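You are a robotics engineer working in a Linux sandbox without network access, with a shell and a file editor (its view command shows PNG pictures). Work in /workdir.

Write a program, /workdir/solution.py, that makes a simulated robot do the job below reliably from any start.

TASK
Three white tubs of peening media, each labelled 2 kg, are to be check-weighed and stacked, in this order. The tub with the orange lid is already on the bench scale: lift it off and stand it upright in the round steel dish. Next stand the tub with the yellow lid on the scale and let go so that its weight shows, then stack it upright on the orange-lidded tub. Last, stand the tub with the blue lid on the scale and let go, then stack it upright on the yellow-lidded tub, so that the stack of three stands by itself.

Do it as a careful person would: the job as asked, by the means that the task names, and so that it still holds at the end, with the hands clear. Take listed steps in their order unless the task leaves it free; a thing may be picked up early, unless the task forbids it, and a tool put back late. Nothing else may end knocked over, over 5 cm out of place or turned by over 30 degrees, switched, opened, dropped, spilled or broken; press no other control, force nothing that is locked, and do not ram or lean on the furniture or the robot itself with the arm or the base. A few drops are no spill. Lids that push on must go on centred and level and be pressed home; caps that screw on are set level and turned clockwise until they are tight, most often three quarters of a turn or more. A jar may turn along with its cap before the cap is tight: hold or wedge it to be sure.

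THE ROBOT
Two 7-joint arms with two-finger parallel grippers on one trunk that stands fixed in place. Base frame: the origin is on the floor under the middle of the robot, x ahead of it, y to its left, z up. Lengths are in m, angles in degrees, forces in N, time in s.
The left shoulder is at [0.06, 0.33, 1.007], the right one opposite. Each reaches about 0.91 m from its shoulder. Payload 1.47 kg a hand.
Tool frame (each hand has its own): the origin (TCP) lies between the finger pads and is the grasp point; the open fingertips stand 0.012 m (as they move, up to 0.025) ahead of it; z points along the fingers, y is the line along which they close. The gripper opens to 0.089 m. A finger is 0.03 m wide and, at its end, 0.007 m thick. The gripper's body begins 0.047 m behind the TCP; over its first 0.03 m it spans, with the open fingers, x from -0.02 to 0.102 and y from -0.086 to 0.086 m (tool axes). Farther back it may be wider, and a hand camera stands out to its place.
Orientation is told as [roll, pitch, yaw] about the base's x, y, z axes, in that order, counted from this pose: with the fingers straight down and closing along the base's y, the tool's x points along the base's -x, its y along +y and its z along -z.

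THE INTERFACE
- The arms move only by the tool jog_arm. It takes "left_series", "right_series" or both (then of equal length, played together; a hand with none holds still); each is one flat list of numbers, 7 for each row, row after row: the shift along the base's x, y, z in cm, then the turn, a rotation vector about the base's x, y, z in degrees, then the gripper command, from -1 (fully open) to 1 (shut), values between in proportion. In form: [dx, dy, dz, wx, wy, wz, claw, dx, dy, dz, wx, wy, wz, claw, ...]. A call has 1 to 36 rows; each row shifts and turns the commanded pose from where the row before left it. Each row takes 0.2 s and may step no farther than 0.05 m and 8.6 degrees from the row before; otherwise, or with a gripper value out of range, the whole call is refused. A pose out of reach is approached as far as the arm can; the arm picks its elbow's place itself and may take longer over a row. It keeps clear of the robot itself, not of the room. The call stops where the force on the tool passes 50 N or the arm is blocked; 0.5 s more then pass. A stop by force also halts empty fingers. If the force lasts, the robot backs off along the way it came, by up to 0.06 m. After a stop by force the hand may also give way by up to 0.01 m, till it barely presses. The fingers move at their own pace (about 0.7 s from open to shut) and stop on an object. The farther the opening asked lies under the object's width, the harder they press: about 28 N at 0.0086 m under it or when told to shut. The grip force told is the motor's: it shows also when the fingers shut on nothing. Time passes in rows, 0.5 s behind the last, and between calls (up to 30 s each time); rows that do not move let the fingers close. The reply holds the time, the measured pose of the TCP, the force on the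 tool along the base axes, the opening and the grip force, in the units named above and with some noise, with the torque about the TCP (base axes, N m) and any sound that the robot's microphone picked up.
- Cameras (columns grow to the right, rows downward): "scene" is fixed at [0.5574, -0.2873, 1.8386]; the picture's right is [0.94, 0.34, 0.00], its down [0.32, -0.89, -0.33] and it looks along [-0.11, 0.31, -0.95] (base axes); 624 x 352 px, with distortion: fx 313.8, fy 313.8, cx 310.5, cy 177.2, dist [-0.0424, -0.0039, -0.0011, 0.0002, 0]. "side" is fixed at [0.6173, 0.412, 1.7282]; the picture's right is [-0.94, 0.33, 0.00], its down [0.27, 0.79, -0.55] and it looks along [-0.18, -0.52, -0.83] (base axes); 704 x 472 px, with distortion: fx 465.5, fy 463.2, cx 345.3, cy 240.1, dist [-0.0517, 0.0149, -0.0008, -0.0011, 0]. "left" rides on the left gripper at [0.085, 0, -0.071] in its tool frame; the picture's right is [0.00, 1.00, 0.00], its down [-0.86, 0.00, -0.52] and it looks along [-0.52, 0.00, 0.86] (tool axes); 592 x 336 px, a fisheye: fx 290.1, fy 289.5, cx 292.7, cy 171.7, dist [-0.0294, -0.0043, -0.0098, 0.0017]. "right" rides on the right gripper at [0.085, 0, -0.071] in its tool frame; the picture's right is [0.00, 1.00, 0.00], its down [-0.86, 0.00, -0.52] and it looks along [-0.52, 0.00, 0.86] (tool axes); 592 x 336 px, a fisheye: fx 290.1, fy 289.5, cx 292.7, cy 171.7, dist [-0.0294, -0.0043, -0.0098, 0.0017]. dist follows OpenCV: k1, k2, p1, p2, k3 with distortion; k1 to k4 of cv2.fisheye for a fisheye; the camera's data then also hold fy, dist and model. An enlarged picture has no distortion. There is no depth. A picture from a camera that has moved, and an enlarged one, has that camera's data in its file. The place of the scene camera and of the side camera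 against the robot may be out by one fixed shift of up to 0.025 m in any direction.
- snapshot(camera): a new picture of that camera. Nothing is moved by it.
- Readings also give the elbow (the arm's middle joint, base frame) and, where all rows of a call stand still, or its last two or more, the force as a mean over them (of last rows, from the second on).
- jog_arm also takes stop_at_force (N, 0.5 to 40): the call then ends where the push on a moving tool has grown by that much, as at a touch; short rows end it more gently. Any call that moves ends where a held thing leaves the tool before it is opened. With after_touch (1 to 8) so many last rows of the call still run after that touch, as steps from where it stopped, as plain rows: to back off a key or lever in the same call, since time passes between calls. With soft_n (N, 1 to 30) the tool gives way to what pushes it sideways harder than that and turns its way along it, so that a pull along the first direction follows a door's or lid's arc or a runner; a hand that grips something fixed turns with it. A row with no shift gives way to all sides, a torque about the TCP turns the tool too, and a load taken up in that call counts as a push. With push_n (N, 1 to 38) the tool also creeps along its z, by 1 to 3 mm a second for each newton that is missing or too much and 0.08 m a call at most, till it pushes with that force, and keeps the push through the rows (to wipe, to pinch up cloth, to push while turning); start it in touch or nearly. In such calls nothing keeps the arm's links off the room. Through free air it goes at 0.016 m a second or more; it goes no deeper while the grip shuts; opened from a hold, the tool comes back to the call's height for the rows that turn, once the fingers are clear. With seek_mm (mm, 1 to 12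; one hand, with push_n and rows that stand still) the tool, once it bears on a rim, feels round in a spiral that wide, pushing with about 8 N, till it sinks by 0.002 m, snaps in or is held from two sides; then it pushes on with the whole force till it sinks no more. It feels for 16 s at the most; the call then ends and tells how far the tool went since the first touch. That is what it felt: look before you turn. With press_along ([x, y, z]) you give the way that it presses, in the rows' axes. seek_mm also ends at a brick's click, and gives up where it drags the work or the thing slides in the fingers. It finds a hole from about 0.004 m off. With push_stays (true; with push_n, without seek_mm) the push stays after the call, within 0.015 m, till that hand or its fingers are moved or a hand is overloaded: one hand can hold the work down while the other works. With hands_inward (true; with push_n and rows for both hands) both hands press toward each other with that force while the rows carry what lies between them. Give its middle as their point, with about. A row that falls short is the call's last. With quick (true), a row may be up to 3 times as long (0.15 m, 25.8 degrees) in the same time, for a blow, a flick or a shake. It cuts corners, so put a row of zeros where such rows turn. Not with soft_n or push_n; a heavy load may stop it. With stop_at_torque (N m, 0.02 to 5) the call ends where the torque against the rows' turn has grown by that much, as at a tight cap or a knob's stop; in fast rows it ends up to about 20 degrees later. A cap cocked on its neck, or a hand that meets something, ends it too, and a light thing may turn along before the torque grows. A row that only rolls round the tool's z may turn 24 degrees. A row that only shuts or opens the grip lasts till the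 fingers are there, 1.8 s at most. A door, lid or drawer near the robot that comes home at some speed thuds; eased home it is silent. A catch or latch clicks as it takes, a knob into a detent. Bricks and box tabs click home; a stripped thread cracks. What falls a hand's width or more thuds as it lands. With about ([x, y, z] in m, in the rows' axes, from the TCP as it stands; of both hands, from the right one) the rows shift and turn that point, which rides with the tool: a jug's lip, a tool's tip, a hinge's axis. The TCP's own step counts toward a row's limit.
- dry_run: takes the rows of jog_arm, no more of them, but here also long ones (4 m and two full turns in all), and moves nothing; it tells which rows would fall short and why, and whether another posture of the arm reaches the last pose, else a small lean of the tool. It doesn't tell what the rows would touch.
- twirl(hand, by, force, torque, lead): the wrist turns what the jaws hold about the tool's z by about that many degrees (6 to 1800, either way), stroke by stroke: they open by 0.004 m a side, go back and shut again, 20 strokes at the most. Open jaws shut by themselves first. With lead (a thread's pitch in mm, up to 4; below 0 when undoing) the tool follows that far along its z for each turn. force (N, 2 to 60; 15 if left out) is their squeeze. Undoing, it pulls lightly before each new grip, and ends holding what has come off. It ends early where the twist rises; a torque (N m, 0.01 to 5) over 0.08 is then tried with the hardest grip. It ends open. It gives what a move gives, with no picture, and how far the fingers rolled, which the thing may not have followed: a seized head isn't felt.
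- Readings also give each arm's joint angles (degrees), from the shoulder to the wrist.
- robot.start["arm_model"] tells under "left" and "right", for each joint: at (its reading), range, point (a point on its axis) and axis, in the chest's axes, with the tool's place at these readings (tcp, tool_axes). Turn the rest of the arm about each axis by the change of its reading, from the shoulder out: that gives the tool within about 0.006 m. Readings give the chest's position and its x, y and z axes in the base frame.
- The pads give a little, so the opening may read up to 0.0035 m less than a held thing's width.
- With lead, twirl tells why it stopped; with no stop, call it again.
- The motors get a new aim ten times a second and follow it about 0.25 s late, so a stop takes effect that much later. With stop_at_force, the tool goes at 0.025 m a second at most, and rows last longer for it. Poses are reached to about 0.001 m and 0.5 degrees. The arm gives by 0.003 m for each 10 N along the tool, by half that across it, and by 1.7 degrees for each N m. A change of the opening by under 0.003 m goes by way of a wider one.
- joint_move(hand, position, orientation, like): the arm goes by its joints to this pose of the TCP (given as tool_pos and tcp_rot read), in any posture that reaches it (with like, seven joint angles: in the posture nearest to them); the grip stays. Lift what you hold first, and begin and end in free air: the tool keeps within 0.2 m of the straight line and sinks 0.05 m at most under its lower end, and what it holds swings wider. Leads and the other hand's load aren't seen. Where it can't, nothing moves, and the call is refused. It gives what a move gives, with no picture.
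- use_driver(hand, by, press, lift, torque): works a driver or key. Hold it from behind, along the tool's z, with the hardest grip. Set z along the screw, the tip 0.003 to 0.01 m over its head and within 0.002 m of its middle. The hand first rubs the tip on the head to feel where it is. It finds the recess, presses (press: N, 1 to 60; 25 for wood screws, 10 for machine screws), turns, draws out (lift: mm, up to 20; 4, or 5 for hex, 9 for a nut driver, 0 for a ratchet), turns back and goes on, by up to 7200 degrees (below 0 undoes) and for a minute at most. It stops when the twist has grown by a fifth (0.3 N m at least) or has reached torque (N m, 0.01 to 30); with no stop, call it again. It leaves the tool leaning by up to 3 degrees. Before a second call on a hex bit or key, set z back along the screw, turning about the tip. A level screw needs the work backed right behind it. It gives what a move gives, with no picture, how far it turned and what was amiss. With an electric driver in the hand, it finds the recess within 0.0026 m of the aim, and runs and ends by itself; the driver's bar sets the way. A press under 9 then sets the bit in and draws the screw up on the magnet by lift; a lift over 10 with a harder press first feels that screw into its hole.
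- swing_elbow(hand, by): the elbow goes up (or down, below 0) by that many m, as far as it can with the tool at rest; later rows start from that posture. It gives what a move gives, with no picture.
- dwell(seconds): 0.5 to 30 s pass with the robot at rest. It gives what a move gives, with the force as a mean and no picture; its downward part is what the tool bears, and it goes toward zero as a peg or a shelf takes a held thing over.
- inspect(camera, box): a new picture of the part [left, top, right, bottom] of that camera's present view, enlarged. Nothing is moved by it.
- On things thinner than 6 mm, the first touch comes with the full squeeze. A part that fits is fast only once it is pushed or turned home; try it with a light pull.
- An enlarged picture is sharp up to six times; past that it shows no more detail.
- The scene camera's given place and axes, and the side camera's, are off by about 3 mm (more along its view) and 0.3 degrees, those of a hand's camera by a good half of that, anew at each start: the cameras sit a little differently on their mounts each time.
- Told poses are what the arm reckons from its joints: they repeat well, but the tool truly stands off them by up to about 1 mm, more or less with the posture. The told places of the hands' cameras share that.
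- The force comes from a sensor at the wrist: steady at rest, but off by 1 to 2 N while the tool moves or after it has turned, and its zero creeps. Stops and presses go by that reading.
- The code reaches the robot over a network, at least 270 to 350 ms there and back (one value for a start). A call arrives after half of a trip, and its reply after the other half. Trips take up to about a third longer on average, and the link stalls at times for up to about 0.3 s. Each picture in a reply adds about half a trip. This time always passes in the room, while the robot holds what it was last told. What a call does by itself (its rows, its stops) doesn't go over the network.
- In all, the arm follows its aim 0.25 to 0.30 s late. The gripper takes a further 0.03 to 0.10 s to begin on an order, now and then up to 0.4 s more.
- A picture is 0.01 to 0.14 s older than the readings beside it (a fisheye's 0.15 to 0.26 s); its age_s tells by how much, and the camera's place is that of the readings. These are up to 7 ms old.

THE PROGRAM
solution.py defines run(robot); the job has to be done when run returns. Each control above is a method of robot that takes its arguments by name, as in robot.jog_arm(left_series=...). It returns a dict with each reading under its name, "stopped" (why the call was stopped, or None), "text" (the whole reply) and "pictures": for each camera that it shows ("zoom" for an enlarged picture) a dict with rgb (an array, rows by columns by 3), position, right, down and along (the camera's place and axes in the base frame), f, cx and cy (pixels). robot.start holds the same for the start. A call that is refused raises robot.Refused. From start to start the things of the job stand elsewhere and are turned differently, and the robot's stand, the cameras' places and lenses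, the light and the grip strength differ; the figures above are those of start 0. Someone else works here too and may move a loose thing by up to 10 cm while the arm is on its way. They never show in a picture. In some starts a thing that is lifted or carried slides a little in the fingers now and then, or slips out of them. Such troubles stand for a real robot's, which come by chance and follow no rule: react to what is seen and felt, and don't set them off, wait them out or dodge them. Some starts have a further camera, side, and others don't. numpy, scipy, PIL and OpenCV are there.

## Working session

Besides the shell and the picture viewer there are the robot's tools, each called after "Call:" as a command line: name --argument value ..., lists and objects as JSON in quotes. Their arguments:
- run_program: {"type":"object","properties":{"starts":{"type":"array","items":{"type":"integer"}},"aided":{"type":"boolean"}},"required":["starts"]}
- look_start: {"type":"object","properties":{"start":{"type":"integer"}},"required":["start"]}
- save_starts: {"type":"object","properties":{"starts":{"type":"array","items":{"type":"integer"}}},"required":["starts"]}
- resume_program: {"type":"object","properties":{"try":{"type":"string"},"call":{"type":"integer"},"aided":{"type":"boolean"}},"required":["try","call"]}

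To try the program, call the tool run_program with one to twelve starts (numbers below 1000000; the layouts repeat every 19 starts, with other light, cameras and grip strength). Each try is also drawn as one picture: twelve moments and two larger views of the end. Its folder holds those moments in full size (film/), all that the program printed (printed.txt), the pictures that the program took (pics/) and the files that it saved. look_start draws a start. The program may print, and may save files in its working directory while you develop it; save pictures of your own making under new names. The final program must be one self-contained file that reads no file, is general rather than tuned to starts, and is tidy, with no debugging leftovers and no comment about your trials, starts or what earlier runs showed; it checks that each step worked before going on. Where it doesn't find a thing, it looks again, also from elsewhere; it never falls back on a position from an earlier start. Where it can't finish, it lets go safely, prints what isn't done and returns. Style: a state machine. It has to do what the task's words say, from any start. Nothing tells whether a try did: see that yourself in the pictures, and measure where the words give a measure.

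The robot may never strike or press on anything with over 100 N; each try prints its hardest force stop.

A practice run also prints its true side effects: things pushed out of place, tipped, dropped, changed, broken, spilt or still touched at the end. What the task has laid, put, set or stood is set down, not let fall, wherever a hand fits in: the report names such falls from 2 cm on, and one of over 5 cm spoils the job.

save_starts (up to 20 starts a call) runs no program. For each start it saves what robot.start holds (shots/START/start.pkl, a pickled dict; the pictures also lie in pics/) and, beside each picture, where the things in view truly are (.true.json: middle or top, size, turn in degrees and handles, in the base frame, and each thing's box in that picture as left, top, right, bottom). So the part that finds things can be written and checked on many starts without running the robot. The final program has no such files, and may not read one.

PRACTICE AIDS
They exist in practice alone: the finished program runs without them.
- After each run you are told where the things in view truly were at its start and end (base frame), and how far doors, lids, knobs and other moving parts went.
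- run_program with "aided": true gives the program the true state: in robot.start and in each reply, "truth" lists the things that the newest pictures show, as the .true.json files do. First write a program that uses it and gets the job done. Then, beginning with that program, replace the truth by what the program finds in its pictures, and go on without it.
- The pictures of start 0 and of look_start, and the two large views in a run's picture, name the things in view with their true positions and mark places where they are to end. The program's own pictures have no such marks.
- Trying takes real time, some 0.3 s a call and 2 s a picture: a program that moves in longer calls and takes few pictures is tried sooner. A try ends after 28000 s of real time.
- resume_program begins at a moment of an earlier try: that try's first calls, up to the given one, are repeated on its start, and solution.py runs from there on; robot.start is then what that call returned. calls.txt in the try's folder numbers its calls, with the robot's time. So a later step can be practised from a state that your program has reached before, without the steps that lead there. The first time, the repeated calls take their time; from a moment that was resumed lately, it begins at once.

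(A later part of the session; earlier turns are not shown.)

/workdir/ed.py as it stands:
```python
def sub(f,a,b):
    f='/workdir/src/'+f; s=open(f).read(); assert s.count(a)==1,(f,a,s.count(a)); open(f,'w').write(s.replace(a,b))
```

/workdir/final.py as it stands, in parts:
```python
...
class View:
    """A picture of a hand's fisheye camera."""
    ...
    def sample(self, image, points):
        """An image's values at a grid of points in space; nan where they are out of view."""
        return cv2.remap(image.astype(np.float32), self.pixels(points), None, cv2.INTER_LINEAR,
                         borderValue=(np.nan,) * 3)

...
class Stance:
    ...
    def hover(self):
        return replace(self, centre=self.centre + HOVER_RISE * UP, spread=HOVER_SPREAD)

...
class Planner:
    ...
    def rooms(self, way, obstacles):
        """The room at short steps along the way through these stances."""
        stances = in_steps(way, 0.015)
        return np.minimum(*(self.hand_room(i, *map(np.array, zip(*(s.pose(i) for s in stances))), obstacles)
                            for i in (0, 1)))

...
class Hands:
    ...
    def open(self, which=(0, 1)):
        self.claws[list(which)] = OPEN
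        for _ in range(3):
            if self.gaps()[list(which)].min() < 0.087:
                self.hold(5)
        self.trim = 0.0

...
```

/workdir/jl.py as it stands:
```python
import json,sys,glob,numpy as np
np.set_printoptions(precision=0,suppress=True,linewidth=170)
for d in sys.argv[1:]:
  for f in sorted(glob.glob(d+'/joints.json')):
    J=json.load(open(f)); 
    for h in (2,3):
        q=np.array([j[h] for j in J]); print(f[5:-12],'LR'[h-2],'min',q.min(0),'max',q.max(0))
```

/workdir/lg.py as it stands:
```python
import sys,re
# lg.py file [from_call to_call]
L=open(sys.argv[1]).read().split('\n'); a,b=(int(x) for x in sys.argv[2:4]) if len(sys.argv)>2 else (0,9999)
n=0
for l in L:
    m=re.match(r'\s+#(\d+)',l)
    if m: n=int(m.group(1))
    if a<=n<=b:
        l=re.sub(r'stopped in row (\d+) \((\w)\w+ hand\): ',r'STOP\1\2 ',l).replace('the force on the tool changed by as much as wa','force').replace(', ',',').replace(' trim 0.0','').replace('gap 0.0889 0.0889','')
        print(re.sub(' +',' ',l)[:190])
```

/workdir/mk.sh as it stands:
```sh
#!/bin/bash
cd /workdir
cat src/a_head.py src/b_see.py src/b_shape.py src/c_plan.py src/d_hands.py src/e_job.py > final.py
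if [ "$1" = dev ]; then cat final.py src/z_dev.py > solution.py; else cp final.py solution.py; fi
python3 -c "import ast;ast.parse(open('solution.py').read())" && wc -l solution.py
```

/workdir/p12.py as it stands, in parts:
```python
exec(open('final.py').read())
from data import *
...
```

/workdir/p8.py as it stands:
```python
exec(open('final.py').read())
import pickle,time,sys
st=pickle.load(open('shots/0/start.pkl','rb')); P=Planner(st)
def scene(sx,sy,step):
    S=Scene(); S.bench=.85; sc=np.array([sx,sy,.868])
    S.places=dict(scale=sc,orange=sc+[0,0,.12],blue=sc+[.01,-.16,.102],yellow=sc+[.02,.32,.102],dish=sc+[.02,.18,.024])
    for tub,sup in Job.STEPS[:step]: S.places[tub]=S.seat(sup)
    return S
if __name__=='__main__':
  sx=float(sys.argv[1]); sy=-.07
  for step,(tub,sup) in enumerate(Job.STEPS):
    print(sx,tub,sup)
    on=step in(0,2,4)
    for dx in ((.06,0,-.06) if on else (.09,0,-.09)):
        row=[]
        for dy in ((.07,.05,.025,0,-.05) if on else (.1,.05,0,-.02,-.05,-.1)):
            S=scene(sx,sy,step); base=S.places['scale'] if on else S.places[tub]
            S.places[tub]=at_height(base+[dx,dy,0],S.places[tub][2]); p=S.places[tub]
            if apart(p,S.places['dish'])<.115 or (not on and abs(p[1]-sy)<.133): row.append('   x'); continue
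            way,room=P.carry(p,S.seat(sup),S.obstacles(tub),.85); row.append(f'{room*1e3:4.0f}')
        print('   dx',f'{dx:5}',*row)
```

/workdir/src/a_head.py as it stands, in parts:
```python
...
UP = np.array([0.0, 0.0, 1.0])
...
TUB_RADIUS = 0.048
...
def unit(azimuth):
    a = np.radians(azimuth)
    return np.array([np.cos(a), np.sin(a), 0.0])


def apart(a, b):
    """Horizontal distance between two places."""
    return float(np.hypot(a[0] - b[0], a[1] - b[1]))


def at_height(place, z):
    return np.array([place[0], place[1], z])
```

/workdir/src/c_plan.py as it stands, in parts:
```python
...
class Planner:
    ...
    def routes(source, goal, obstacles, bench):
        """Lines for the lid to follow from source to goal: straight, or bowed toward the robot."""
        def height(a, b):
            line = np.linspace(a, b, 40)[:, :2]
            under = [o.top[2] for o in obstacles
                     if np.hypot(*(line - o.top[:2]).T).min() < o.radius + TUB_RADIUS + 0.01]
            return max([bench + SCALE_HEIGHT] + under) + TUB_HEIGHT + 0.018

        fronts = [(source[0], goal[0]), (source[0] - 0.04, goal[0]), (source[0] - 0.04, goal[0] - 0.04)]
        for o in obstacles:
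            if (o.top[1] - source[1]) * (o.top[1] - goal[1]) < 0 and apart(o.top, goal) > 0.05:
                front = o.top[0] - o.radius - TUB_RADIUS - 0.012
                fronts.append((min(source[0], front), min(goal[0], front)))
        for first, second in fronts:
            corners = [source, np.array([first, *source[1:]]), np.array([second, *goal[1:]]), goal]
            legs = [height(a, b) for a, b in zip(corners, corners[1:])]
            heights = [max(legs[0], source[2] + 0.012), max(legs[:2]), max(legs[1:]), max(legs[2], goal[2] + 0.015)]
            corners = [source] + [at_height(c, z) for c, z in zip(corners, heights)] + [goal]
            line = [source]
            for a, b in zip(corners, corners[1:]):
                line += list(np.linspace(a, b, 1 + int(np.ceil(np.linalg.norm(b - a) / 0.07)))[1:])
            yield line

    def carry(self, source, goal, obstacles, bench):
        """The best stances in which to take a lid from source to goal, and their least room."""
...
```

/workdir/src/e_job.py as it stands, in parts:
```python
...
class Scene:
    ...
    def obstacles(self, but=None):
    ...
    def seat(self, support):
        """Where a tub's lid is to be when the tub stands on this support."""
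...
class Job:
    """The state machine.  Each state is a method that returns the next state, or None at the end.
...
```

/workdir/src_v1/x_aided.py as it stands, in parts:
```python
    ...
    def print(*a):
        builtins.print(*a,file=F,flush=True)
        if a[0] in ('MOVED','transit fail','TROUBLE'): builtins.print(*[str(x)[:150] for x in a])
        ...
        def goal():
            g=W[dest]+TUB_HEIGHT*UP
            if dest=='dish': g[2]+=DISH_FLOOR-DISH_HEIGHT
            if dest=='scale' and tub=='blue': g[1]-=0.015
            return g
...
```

Call:
run_program --starts '[22,26,24,31]' --aided true

```text
start 22: the program ran to its end; ended at 456 s after 204 calls; force stops 0; side effects: none; picture: runs/027_start22/film.png
truly, at the start (base frame, m): coarse steel shot tub middle [0.53, -0.07, 0.928], turned -90.0 degrees; steel parts dish middle [0.55, 0.11, 0.871], turned -90.0 degrees; fine steel shot tub middle [0.55, 0.25, 0.91], turned -90.0 degrees; bench scale middle [0.53, -0.07, 0.859], turned -90.0 degrees; ceramic bead tub middle [0.54, -0.23, 0.91], turned -90.0 degrees; bench scale tare button middle [0.444, -0.125, 0.869], slid to -0.0 (shut 0.0, open 0.002)
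truly, at the end (base frame, m): coarse steel shot tub middle [0.538, 0.128, 0.924], turned -135.0 degrees; steel parts dish middle [0.538, 0.129, 0.871], turned -85.0 degrees; fine steel shot tub middle [0.54, 0.132, 1.044], turned -71.0 degrees; bench scale middle [0.53, -0.07, 0.859], turned -90.0 degrees; ceramic bead tub middle [0.537, 0.134, 1.164], turned -120.0 degrees
truly, parts that move: bench scale tare button slides from 0 (shut) to 2 (open) mm: -0 at the start, -0 to -0 on the way, -0 at the end; main switch turns from 0 (shut) to 90 (open) degrees: 90 at the start, 90 to 90 on the way, 90 at the end; stop button slides from 0 (shut) to 4 (open) mm: -0 at the start, -0 to -0 on the way, -0 at the end; start button slides from 0 (shut) to 4 (open) mm: -0 at the start, -0 to -0 on the way, -0 at the end
Done: the tubs are weighed and stand stacked in the dish.
tries [4, 1, 1, 1, 1, 1] {'search': 1, 'turn_back': 0} t 454.2

start 26: the program ran to its end; ended at 352 s after 162 calls; force stops 0; side effects: none; picture: runs/027_start26/film.png
truly, at the start (base frame, m): coarse steel shot tub middle [0.53, -0.12, 0.928], turned -90.0 degrees; steel parts dish middle [0.55, 0.06, 0.871], turned -90.0 degrees; fine steel shot tub middle [0.55, 0.2, 0.91], turned -90.0 degrees; bench scale middle [0.53, -0.12, 0.859], turned -90.0 degrees; ceramic bead tub middle [0.54, -0.28, 0.91], turned -90.0 degrees; bench scale tare button middle [0.444, -0.175, 0.869], slid to -0.0 (shut 0.0, open 0.002)
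truly, at the end (base frame, m): coarse steel shot tub middle [0.55, 0.061, 0.924], turned -111.0 degrees; steel parts dish middle [0.55, 0.06, 0.871], turned -90.0 degrees; fine steel shot tub middle [0.55, 0.058, 1.044], turned -40.0 degrees; bench scale middle [0.53, -0.12, 0.859], turned -90.0 degrees; ceramic bead tub middle [0.55, 0.054, 1.164], turned -125.0 degrees; bench scale tare button middle [0.444, -0.175, 0.869], slid to -0.0 (shut 0.0, open 0.002)
truly, parts that move: bench scale tare button slides from 0 (shut) to 2 (open) mm: -0 at the start, -0 to -0 on the way, -0 at the end; main switch turns from 0 (shut) to 90 (open) degrees: 90 at the start, 90 to 90 on the way, 90 at the end; start button slides from 0 (shut) to 4 (open) mm: -0 at the start, -0 to -0 on the way, -0 at the end
Done: the tubs are weighed and stand stacked in the dish.
tries [1, 1, 1, 1, 1, 1] {'search': 1, 'turn_back': 0} t 351.0

start 24: the program ran to its end; ended at 347 s after 158 calls; force stops 0; side effects: none; picture: runs/027_start24/film.png
truly, at the start (base frame, m): coarse steel shot tub middle [0.58, -0.07, 0.928], turned -90.0 degrees; steel parts dish middle [0.6, 0.11, 0.871], turned -90.0 degrees; fine steel shot tub middle [0.6, 0.25, 0.91], turned -90.0 degrees; bench scale middle [0.58, -0.07, 0.859], turned -90.0 degrees; ceramic bead tub middle [0.59, -0.23, 0.91], turned -90.0 degrees
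truly, at the end (base frame, m): coarse steel shot tub middle [0.598, 0.11, 0.924], turned -75.0 degrees; steel parts dish middle [0.6, 0.11, 0.871], turned -90.0 degrees; fine steel shot tub middle [0.598, 0.11, 1.044], turned -40.0 degrees; bench scale middle [0.58, -0.07, 0.859], turned -90.0 degrees; ceramic bead tub middle [0.598, 0.11, 1.164], turned -120.0 degrees; bench scale tare button middle [0.494, -0.125, 0.869], slid to -0.0 (shut 0.0, open 0.002)
truly, parts that move: bench scale tare button slides from 0 (shut) to 2 (open) mm: -0 at the start, -0 to -0 on the way, -0 at the end; stop button slides from 0 (shut) to 4 (open) mm: -0 at the start, -0 to -0 on the way, -0 at the end; start button slides from 0 (shut) to 4 (open) mm: -0 at the start, -0 to -0 on the way, -0 at the end
Done: the tubs are weighed and stand stacked in the dish.
tries [1, 1, 1, 1, 1, 1] {'search': 1, 'turn_back': 0} t 346.0

start 31: the program ran to its end; ended at 392 s after 180 calls; force stops 0; side effects: none; picture: runs/027_start31/film.png
truly, at the start (base frame, m): coarse steel shot tub middle [0.53, -0.12, 0.928], turned -90.0 degrees; steel parts dish middle [0.55, 0.06, 0.871], turned -90.0 degrees; fine steel shot tub middle [0.55, 0.2, 0.91], turned -90.0 degrees; bench scale middle [0.53, -0.12, 0.859], turned -90.0 degrees; ceramic bead tub middle [0.54, -0.28, 0.91], turned -90.0 degrees
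truly, at the end (base frame, m): coarse steel shot tub middle [0.552, 0.06, 0.924], turned -96.0 degrees; steel parts dish middle [0.55, 0.06, 0.871], turned -90.0 degrees; fine steel shot tub middle [0.552, 0.061, 1.044], turned -39.0 degrees; bench scale middle [0.53, -0.12, 0.859], turned -90.0 degrees; ceramic bead tub middle [0.551, 0.065, 1.164], turned -125.0 degrees; bench scale tare button middle [0.444, -0.175, 0.869], slid to -0.0 (shut 0.0, open 0.002)
truly, parts that move: bench scale tare button slides from 0 (shut) to 2 (open) mm: -0 at the start, -0 to -0 on the way, -0 at the end; start button slides from 0 (shut) to 4 (open) mm: -0 at the start, -0 to -0 on the way, -0 at the end; stop button slides from 0 (shut) to 4 (open) mm: -0 at the start, -0 to -0 on the way, -0 at the end; main switch turns from 0 (shut) to 90 (open) degrees: 90 at the start, 90 to 90 on the way, 90 at the end
Done: the tubs are weighed and stand stacked in the dish.
tries [2, 1, 1, 1, 1, 1] {'search': 1, 'turn_back': 0} t 390.7
```

```bash
cd /workdir && python3 sm.py 'runs/027_start*' && python3 jl.py 'runs/027_start*' && grep -c joint_move runs/027*/calls.txt; python3 lg.py runs/027_start22/log.txt 0 75
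```

```text
runs/027_start22/log.txt
  o>d gap 75/79>0/0 load 13.4 lat 5 tilt 1 !! MOVED dish [550, 110, 892] [539, 130, 896] tilt 2 #23LOST !! MOVED dish [539, 130, 896] [538, 129, 892] tilt 0
  o>s gap 74/78>0/30 load 11.1 lat 2 tilt 0 #40LOST
  o>d gap 76/78>75/75 load 13.4 lat 7 tilt 3 !! MOVED orange [537, 133, 986] [538, 129, 984] tilt 0
  y>s gap 74/78>74/78 load 13.9 lat 6 tilt 3
  y>o gap 76/78>76/76 load 14.7 lat 7 tilt 4 !! MOVED yellow [539, 132, 1108] [540, 133, 1104] tilt 0
  b>s gap 75/78>75/78 load 12.4 lat 4 tilt 1
  b>y gap 75/78>72/78 load 14.4 lat 6 tilt 1
runs/027_start24/log.txt
  o>d gap 78/76>77/76 load 12.3 lat 2 tilt 0
  y>s gap 78/75>78/75 load 13.6 lat 3 tilt 3
  y>o gap 77/76>77/76 load 12.0 lat 2 tilt 0
  b>s gap 78/76>77/76 load 12.4 lat 5 tilt 1
  b>y gap 77/76>77/76 load 13.2 lat 4 tilt 1
runs/027_start26/log.txt
  o>d gap 78/76>78/75 load 15.1 lat 5 tilt 1
  y>s gap 78/75>78/75 load 12.7 lat 3 tilt 3 !! MOVED yellow [529, -137, 992] [529, -138, 988] tilt 0
  y>o gap 78/75>78/74 load 11.6 lat 4 tilt 2
  b>s gap 77/75>77/75 load 12.9 lat 4 tilt 1
  b>y gap 78/75>78/75 load 13.7 lat 5 tilt 4
runs/027_start31/log.txt
  o>d gap 76/78>74/75 load 9.8 lat 4 tilt 0
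  o>d gap 76/78>76/78 load 12.7 lat 3 tilt 1
  y>s gap 76/77>76/77 load 15.0 lat 5 tilt 3
  y>o gap 76/77>76/77 load 12.6 lat 6 tilt 1
  b>s gap 77/77>77/77 load 12.6 lat 2 tilt 1
  b>y gap 76/78>76/76 load 14.9 lat 6 tilt 3
027_start22 L min [  10.  -25.  -56.   57.   17.    5. -137.] max [ 68.  41.  10. 141.  88. 125. -25.]
027_start22 R min [   3.  -60. -113.   58.  -14.  -13. -141.] max [149.  39.   1. 150.  83. 113. -31.]
027_start24 L min [-117.  -20.  -24.   62.  -35.   -9. -138.] max [ 32.  42. 132. 140.  83. 114.  27.]
027_start24 R min [  18.  -20. -102.   54.   24.   22. -141.] max [113.  49.  -4. 134.  90. 123. -23.]
027_start26 L min [-112.  -48.  -19.   72.   12.    2. -134.] max [ 34.  40. 142. 145.  86. 108. -19.]
027_start26 R min [   9.  -25.  -75.   56.   20.   24. -157.] max [ 83.  50.  -9. 134.  75. 132. -36.]
027_start31 L min [ -50.  -44.  -74.   65.  -84.    1. -135.] max [ 93.  36.  92. 145.  87. 110.  80.]
027_start31 R min [  11.  -57. -130.   56.  -11.   14. -158.] max [145.  50.  -3. 142.  79. 132. -37.]
runs/027_start22/calls.txt:2
runs/027_start24/calls.txt:0
runs/027_start26/calls.txt:0
runs/027_start31/calls.txt:0
begin None None done 0
 #1 t=4.2 tcp[460,0,1206] F[[-1.0,-1.6,-2.4],[-0.5,5.6,7.5]] 
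search None None done 0
 #2 t=6.9 tcp[480,0,1206] F[[-1.2,-1.5,-2.6],[-0.8,5.2,6.9]] 
 sees orange [530,-69,985] err [0,1,-3]
 sees yellow [544,243,985] err [-6,-7,15]
 sees blue [541,-223,985] err [1,7,15]
 sees dish [549,113,893] err [-1,3,1]
 sees scale [529,-67,869] err [-1,3,1]
next_step None None done 0
check_goal orange dish done 0
 #5 t=16.3 tcp[539,114,1028] F[[-1.4,-1.5,-2.4],[-0.8,5.6,7.6]] 
 sees dish [548,112,893] err [-2,2,1]
approach orange dish done 0
 #8 t=23.8 tcp[523,-62,1027] F[[-0.6,-0.9,-1.8],[-0.7,5.7,8.2]] 
 #11 t=30.7 tcp[532,-66,1034] F[[-1.7,-1.9,-2.7],[-1.0,4.4,5.3]] 
 sees orange [528,-68,990] err [-2,2,2]
grip orange dish done 0 [125. -50.] [35. 55.] 7
 #14 t=34.2 tcp[529,-67,1033] F[[-1.7,-1.9,-2.7],[-1.0,4.5,5.0]] 
 #15 t=39.5 tcp[528,-67,979] F[[-0.0,0.1,0.1],[0.2,0.1,0.2]] 
 #18 t=42.9 tcp[529,-68,978] F[[-0.5,2.2,2.1],[-0.7,-0.2,2.5]] gap 0.0748 0.0788 true [530,-71,988] tilt 0 
lift orange dish done 0
 #19 t=45.5 tcp[530,-68,985] F[[0.6,1.7,-8.1],[-0.9,-1.8,-12.5]] gap 0.0748 0.0788 true [531,-72,995] tilt 0 
carry orange dish done 0
 #20 t=49.6 tcp[539,-8,1018] F[[0.2,5.1,-5.7],[-0.3,-4.2,-13.4]] gap 0.0695 0.0788 true [540,-16,1026] tilt 1 
carry orange dish done 0
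 !! MOVED dish [550,110,892] [539,130,896] tilt 2
 #23 t=53.7 tcp[545,53,1022] F[[1.2,1.2,-0.9],[-0.2,1.1,0.8]] gap 0.0 0.0 trim 0.8 true [542,-7,988] tilt 0 STOP10l the held thing left the tool; the commanded 
release orange dish done 0
 !! MOVED dish [539,130,896] [538,129,892] tilt 0
 #24 t=55.6 tcp[544,51,1022] F[[0.4,0.2,0.3],[-0.1,0.6,1.3]] trim 0.8 
 #25 t=59.2 tcp[546,53,1077] F[[0.3,0.2,0.2],[-0.0,0.7,1.0]] 
 sees orange [544,53,1035] err [2,60,47]
verify orange dish done 0
 sees orange [541,-5,990] err [-1,2,2]
next_step orange dish done 0
approach orange scale done 0
 #28 t=66.1 tcp[531,0,1286] F[[0.4,0.3,0.1],[0.1,1.1,2.3]] 
 #29 t=67.4 tcp[531,0,1286] F[[0.6,0.2,0.2],[0.1,1.2,2.1]] ['right hand out of reach,approached as far as the arm can: row 1']
 #30 t=69.9 tcp[531,1,1286] F[[0.5,0.2,0.2],[0.0,1.1,2.1]] 
 #31 t=75.9 tcp[541,-5,1032] F[[0.5,0.1,-0.1],[0.1,-0.4,-0.2]] 
 sees orange [540,-5,990] err [-2,2,2]
grip orange scale done 0 [130. -50.] [50. 40.] 6
 #34 t=79.3 tcp[540,-4,1032] F[[0.5,0.0,-0.1],[0.1,-0.3,-0.5]] 
 #35 t=84.5 tcp[539,-4,978] F[[-0.1,-0.1,-0.3],[-0.0,-0.3,-0.0]] 
 #38 t=87.7 tcp[540,-4,978] F[[-0.5,1.9,2.4],[1.4,1.8,2.0]] gap 0.0744 0.0783 true [542,-7,988] tilt 0 
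lift orange scale done 0
 #39 t=90.4 tcp[540,-5,984] F[[-0.6,0.9,-9.4],[0.3,-0.9,-11.1]] gap 0.0744 0.0783 true [542,-8,994] tilt 0 
carry orange scale done 0
 #40 t=92.7 tcp[534,-49,1023] F[[-0.4,-2.0,-0.6],[-0.1,-2.5,-0.6]] gap 0.0 0.0299 true [521,-35,988] tilt 0 STOP8l the held thing left the tool; the commanded p 
release orange scale done 0
 #41 t=94.6 tcp[535,-47,1022] F[[0.1,0.0,0.1],[-0.1,0.1,0.1]] gap 0.0884 0.0889 
 #42 t=98.1 tcp[534,-48,1078] F[[0.0,-0.0,0.2],[-0.2,0.4,-0.1]] gap 0.0884 0.0889 
 sees orange [534,-49,1036] err [13,-14,48]
verify orange scale done 0
 sees orange [518,-33,990] err [-3,2,2]
next_step orange scale done 0
check_goal orange dish done 0
 #45 t=104.3 tcp[548,112,1028] F[[0.2,0.3,0.7],[-0.2,1.3,1.9]] gap 0.0884 0.0889 
 sees dish [536,132,894] err [-2,3,2]
next_step orange dish done 0
check_goal orange dish done 0
 #48 t=109.4 tcp[536,132,1029] F[[0.3,0.4,0.8],[-0.5,1.4,2.4]] gap 0.0884 0.0889 
approach orange dish done 0
 #51 t=115.7 tcp[518,-33,1032] F[[0.4,0.6,1.0],[-0.3,1.7,2.9]] gap 0.0884 0.0889 
 sees orange [521,-33,991] err [0,2,3]
grip orange dish done 0 [ 70. -110.] [35. 55.] 7
 #54 t=119.1 tcp[520,-32,1032] F[[0.3,0.5,1.1],[-0.6,1.4,3.0]] gap 0.0884 0.0889 
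 #55 t=124.2 tcp[521,-33,979] F[[0.2,0.0,0.3],[-0.2,0.3,-0.1]] gap 0.0884 0.0889 
 #58 t=128.0 tcp[521,-33,979] F[[-0.0,0.4,0.1],[1.2,-1.7,1.1]] gap 0.0759 0.0777 true [520,-34,988] tilt 0 
lift orange dish done 0
 #59 t=130.7 tcp[520,-33,984] F[[-1.4,2.5,-10.2],[1.7,-2.6,-10.5]] gap 0.0759 0.0777 true [519,-34,993] tilt 0 
carry orange dish done 0
 #60 t=133.8 tcp[525,23,1019] F[[1.3,5.0,-13.4],[-0.8,-5.0,-7.0]] gap 0.0757 0.0752 true [526,26,1029] tilt 3 
carry orange dish done 0
 #63 t=139.2 tcp[536,133,1018] F[[0.8,5.3,-13.2],[-1.1,-5.3,-7.8]] gap 0.0752 0.0752 trim -0.6 true [537,136,1028] tilt 3 
lower orange dish done 0
 #66 t=142.8 tcp[536,130,1018] F[[0.6,5.1,-12.8],[-0.7,-5.2,-8.3]] gap 0.0752 0.0748 trim -1.2 true [536,133,1027] tilt 3 
 #67 t=146.5 tcp[536,130,979] F[[0.7,5.3,-11.6],[-0.7,-5.2,-5.8]] gap 0.0752 0.0748 trim -1.2 true [536,133,988] tilt 2 
 #68 t=148.7 tcp[536,130,979] F[[-0.3,6.0,-8.7],[-0.3,-4.5,-2.8]] gap 0.0752 0.0748 trim -1.2 true [537,133,988] tilt 2 
 #69 t=150.9 tcp[537,130,979] F[[-1.6,7.2,-5.3],[0.2,-4.2,-1.8]] gap 0.0752 0.0748 trim -1.2 true [537,133,987] tilt 2 
 #70 t=153.0 tcp[537,131,978] F[[-0.8,7.4,-4.6],[-0.8,-3.8,0.2]] gap 0.0752 0.0748 trim -1.2 true [537,133,986] tilt 1 
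release orange dish done 0
 !! MOVED orange [537,133,986] [538,129,984] tilt 0
 #71 t=155.6 tcp[536,129,974] F[[-0.1,1.5,-0.8],[0.2,-0.6,0.1]] gap 0.0889 0.0884 trim -1.2 
 #72 t=159.1 tcp[536,129,1029] F[[-0.1,-0.1,-0.3],[0.3,0.0,0.1]] gap 0.0889 0.0884 
 sees orange [537,132,991] err [-1,3,7]
verify orange dish done 0
 sees orange [537,131,987] err [-1,2,3]
next_step orange dish done 1
check_goal yellow scale done 1
 #75 t=167.3 tcp[528,-82,1034] F[[-0.1,-0.1,-0.6],[0.6,-0.8,-0.8]] gap 0.0889 0.0884 
 sees scale [528,-68,871] err [-2,2,3]
approach yellow scale done 1
```

```bash
cd /workdir && cat p13.py | head -40; ls runs/027_start24/pics | head -8; python3 - <<'E'
import json,cv2,numpy as np,glob
exec(open('final.py').read())
out=[]
for d in ['runs/027_start24','runs/027_start26']:
    fs=sorted(glob.glob(d+'/pics/*left.png'))
    f=fs[1]; p=json.load(open(f[:-4]+'.json')); p['rgb']=cv2.imread(f)[...,::-1]
    v=View(p)
    xs=np.arange(.35,.8,.001); ys=np.arange(.35,-.3,-.001)
    g=np.stack(np.broadcast_arrays(xs[::-1,None],ys[None],.85),axis=-1)
    im=np.nan_to_num(v.sample(v.rgb,g)); im=np.clip(im*255,0,255).astype(np.uint8)[...,::-1].copy()
    for x in np.arange(.38,.52,.02):
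        r=int(round((xs[-1]-x)*1000)); cv2.line(im,(0,r),(25,r),(0,0,255),1); cv2.putText(im,f'{x:.2f}',(28,r+4),0,.4,(0,0,255),1)
    out.append(im)
cv2.imwrite('pics/edge.png',np.hstack(out))
E
```

```text
exec(open('p8.py').read().split("if __name__")[0])
import time
np.set_printoptions(precision=3,suppress=True)
# nominal plans and slides
for sx in (.53,.63):
  for step,(tub,sup) in enumerate(Job.STEPS):
    S=scene(sx,-.07,step); t=time.time(); way,room=P.carry(S.places[tub],S.seat(sup),S.obstacles(tub),.85)
    print(sx,tub,sup,round(room*1e3),way[0].azimuth,way[-1].azimuth,way[0].tilt,len(way),round(time.time()-t,1))
for sx in (.53,.63):
  for step,d in [(4,(.06,.07)),(4,(.06,.0)),(4,(0,.05)),(4,(0,.025)),(4,(.06,-.03)),(1,(.09,.1)),(1,(.09,0)),(1,(.09,-.05)),(3,(.09,-.1)),(3,(.09,-.05))]:
    tub,sup=Job.STEPS[step]; S=scene(sx,-.07,step); S.homes=dict(scene(sx,-.07,0).places)
    base=S.places['scale'] if step==4 else S.places[tub]; S.places[tub]=at_height(base+[*d,0],S.places[tub][2])
    r0=P.carry(S.places[tub],S.seat(sup),S.obstacles(tub),.85)[1]
    g=S.freer_place(tub); t=time.time(); i,st_,room=P.slide(S.places[tub],g,Job.PARKED,S.obstacles(tub)); t=time.time()-t
    v=P.view(S.places[tub]+HOVER_RISE*UP,HOVER_SPREAD,S.obstacles())
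    r1=P.carry(g,S.seat(sup),S.obstacles(tub),.85)[1]
    print(sx,tub,d,'room',round(r0*1e3),'slide',HANDS[i],st_.azimuth[i],st_.tilt[i],round(room*1e3),'after',round(r1*1e3),'view',v.centre-S.places[tub],round(t,1))
000_left.json
000_left.png
000_right.json
000_right.png
000_scene.json
000_scene.png
000_side.json
000_side.png
```

View /workdir/pics/edge.png

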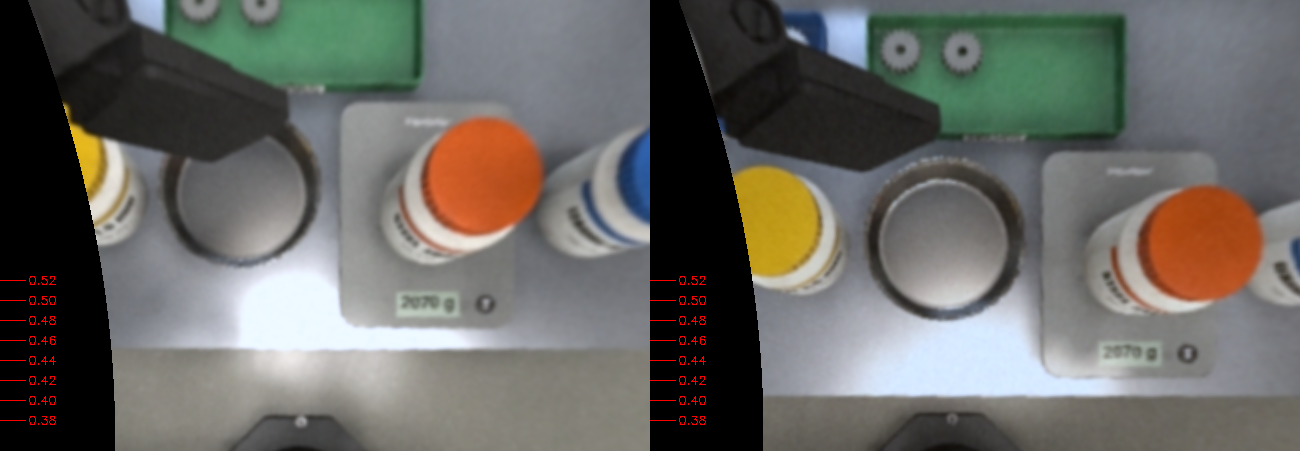

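```bash
cd /workdir && python3 - <<'E'
from ed import sub
s=open('src/c_plan.py').read()
a=s.index('        fronts = [(source[0], goal[0])'); b=s.index('            line = [source]\n')
new='''        bows = [[], [source - [0.04, 0, 0]], [source - [0.04, 0, 0], goal - [0.04, 0, 0]]]
        across = np.cross(goal - source, UP) * np.sign(goal[1] - source[1])
        for o in obstacles:
            if (o.top[1] - source[1]) * (o.top[1] - goal[1]) < 0 and apart(o.top, goal) > 0.05:
                radius = (o.radius + TUB_RADIUS + 0.012) / np.cos(np.radians(15))
                arc = [o.top + radius * unit(a * np.sign(source[1] - goal[1])) for a in range(105, 256, 30)]
                bows.append([p for p in arc if (p - source) @ across < 0 and (p - source)[1] * (p - goal)[1] < 0])
        for bow in bows:
            corners = [source, *bow, goal]
            legs = [height(a, b) for a, b in zip(corners, corners[1:])]
            heights = np.maximum([source[2] + 0.012, *legs], [*legs, goal[2] + 0.015])
            corners = [source] + [at_height(c, z) for c, z in zip(corners, heights)] + [goal]
'''
open('src/c_plan.py','w').write(s[:a]+new+s[b:])
sub('c_plan.py','straight, or bowed toward the robot."""','straight, or bowed toward the robot or round a thing."""')
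sub('c_plan.py','np.linalg.norm(b - a) / 0.07)))[1:])','np.linalg.norm(b - a) / 0.075)))[1:])')
E
./mk.sh dev; cat > p14.py <<'E'
exec(open('p8.py').read().split("if __name__")[0])
import time
np.set_printoptions(precision=3,suppress=True)
for sx,sy in ((.53,-.07),(.53,-.12),(.58,-.07),(.63,-.07),(.63,-.12)):
  for step,(tub,sup) in enumerate(Job.STEPS):
    S=scene(sx,sy,step); t=time.time(); way,room=P.carry(S.places[tub],S.seat(sup),S.obstacles(tub),.85)
    print(sx,sy,tub,sup,round(room*1e3),way[0].azimuth,way[-1].azimuth,way[0].tilt,len(way),round(time.time()-t,1))
    if step==1 and sy==-.07: print(np.array([[*w.centre,w.azimuth[0]] for w in way]).T)
E
python3 p14.py
```

```text
1112 solution.py
0.53 -0.07 orange dish 23 [  60. -120.] [  60. -120.] [40. 50.] 6 0.7
0.53 -0.07 yellow scale 9 [  70. -120.] [145. -45.] [55. 35.] 10 2.2
[[  0.55    0.55    0.514   0.452   0.416   0.416   0.452   0.514   0.528
    0.528]
 [  0.25    0.25    0.244   0.208   0.146   0.074   0.012  -0.024  -0.085
   -0.085]
 [  0.97    1.006   1.006   1.006   1.006   1.006   1.006   1.006   1.006
    0.988]
 [ 70.     70.     85.    100.    110.    120.    130.    145.    145.
  145.   ]]
0.53 -0.07 yellow orange 24 [  65. -115.] [  65. -115.] [45. 45.] 7 1.0
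0.53 -0.07 blue scale 28 [135. -50.] [140. -45.] [50. 50.] 5 0.5
0.53 -0.07 blue yellow 26 [140. -45.] [100. -85.] [50. 50.] 9 1.1
0.53 -0.12 orange dish 23 [  60. -120.] [  60. -120.] [40. 50.] 6 0.7
0.53 -0.12 yellow scale 9 [  70. -120.] [145. -45.] [55. 35.] 10 2.3
0.53 -0.12 yellow orange 24 [  65. -115.] [  65. -115.] [45. 45.] 7 0.9
0.53 -0.12 blue scale 28 [135. -50.] [140. -45.] [45. 45.] 5 0.5
0.53 -0.12 blue yellow 28 [140. -45.] [100. -85.] [50. 50.] 9 1.2
0.58 -0.07 orange dish 23 [  65. -120.] [  65. -120.] [40. 50.] 6 0.5
0.58 -0.07 yellow scale 9 [  70. -120.] [135. -55.] [55. 35.] 10 2.2
[[  0.6     0.6     0.564   0.502   0.466   0.466   0.502   0.564   0.578
    0.578]
 [  0.25    0.25    0.244   0.208   0.146   0.074   0.012  -0.024  -0.085
   -0.085]
 [  0.97    1.006   1.006   1.006   1.006   1.006   1.006   1.006   1.006
    0.988]
 [ 70.     70.     85.    100.    110.    120.    130.    145.    135.
  135.   ]]
0.58 -0.07 yellow orange 24 [  65. -115.] [  75. -105.] [45. 45.] 7 1.0
0.58 -0.07 blue scale 23 [130. -65.] [140. -55.] [45. 45.] 5 0.5
0.58 -0.07 blue yellow 28 [140. -60.] [ 100. -100.] [50. 50.] 9 1.2
0.63 -0.07 orange dish 24 [  75. -115.] [  75. -115.] [40. 50.] 6 0.6
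0.63 -0.07 yellow scale 9 [  80. -120.] [130. -70.] [55. 35.] 10 2.3
[[  0.65    0.65    0.614   0.552   0.516   0.516   0.552   0.614   0.628
    0.628]
 [  0.25    0.25    0.244   0.208   0.146   0.074   0.012  -0.024  -0.085
   -0.085]
 [  0.97    1.006   1.006   1.006   1.006   1.006   1.006   1.006   1.006
    0.988]
 [ 80.     80.     90.     90.    100.    110.    125.    140.    130.
  130.   ]]
0.63 -0.07 yellow orange 23 [  75. -115.] [  85. -105.] [45. 45.] 7 1.0
0.63 -0.07 blue scale 16 [125. -75.] [130. -70.] [40. 50.] 5 0.6
0.63 -0.07 blue yellow 12 [135. -65.] [  95. -105.] [55. 55.] 10 1.2
0.63 -0.12 orange dish 24 [  80. -115.] [  80. -115.] [40. 50.] 6 0.6
0.63 -0.12 yellow scale 9 [  80. -120.] [130. -70.] [55. 35.] 10 2.2
0.63 -0.12 yellow orange 28 [105. -75.] [ 85. -95.] [50. 40.] 7 0.9
0.63 -0.12 blue scale 16 [120. -80.] [130. -70.] [40. 50.] 5 0.5
0.63 -0.12 blue yellow 11 [130. -70.] [ 100. -100.] [50. 55.] 9 1.0
```

```bash
cd /workdir && cat > /tmp/q.py <<'E'
exec(open('p8.py').read().split("if __name__")[0])
S=scene(.58,-.07,1); way,room=P.carry(S.places['yellow'],S.seat('scale'),S.obstacles('yellow'),.85)
print((P.rooms([way[0].hover(),*way,way[-1].hover()],S.obstacles('yellow'))*1e3).round().astype(int))
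E
python3 /tmp/q.py
```

```text
[27 24 21 19 12  9 15 26 32 31 31 31 31 31 31 31 29 27 26 25 24 24 24 24
 25 24 23 22 23 23 24 26 28 28 29 30 33 35 37 40 44 42 42 42 43 43 41 41
 41 38 36 34 32 29 27 26 25 25 28 30 32 34 38 44 45 39 35 37 40 41 36 30]
```

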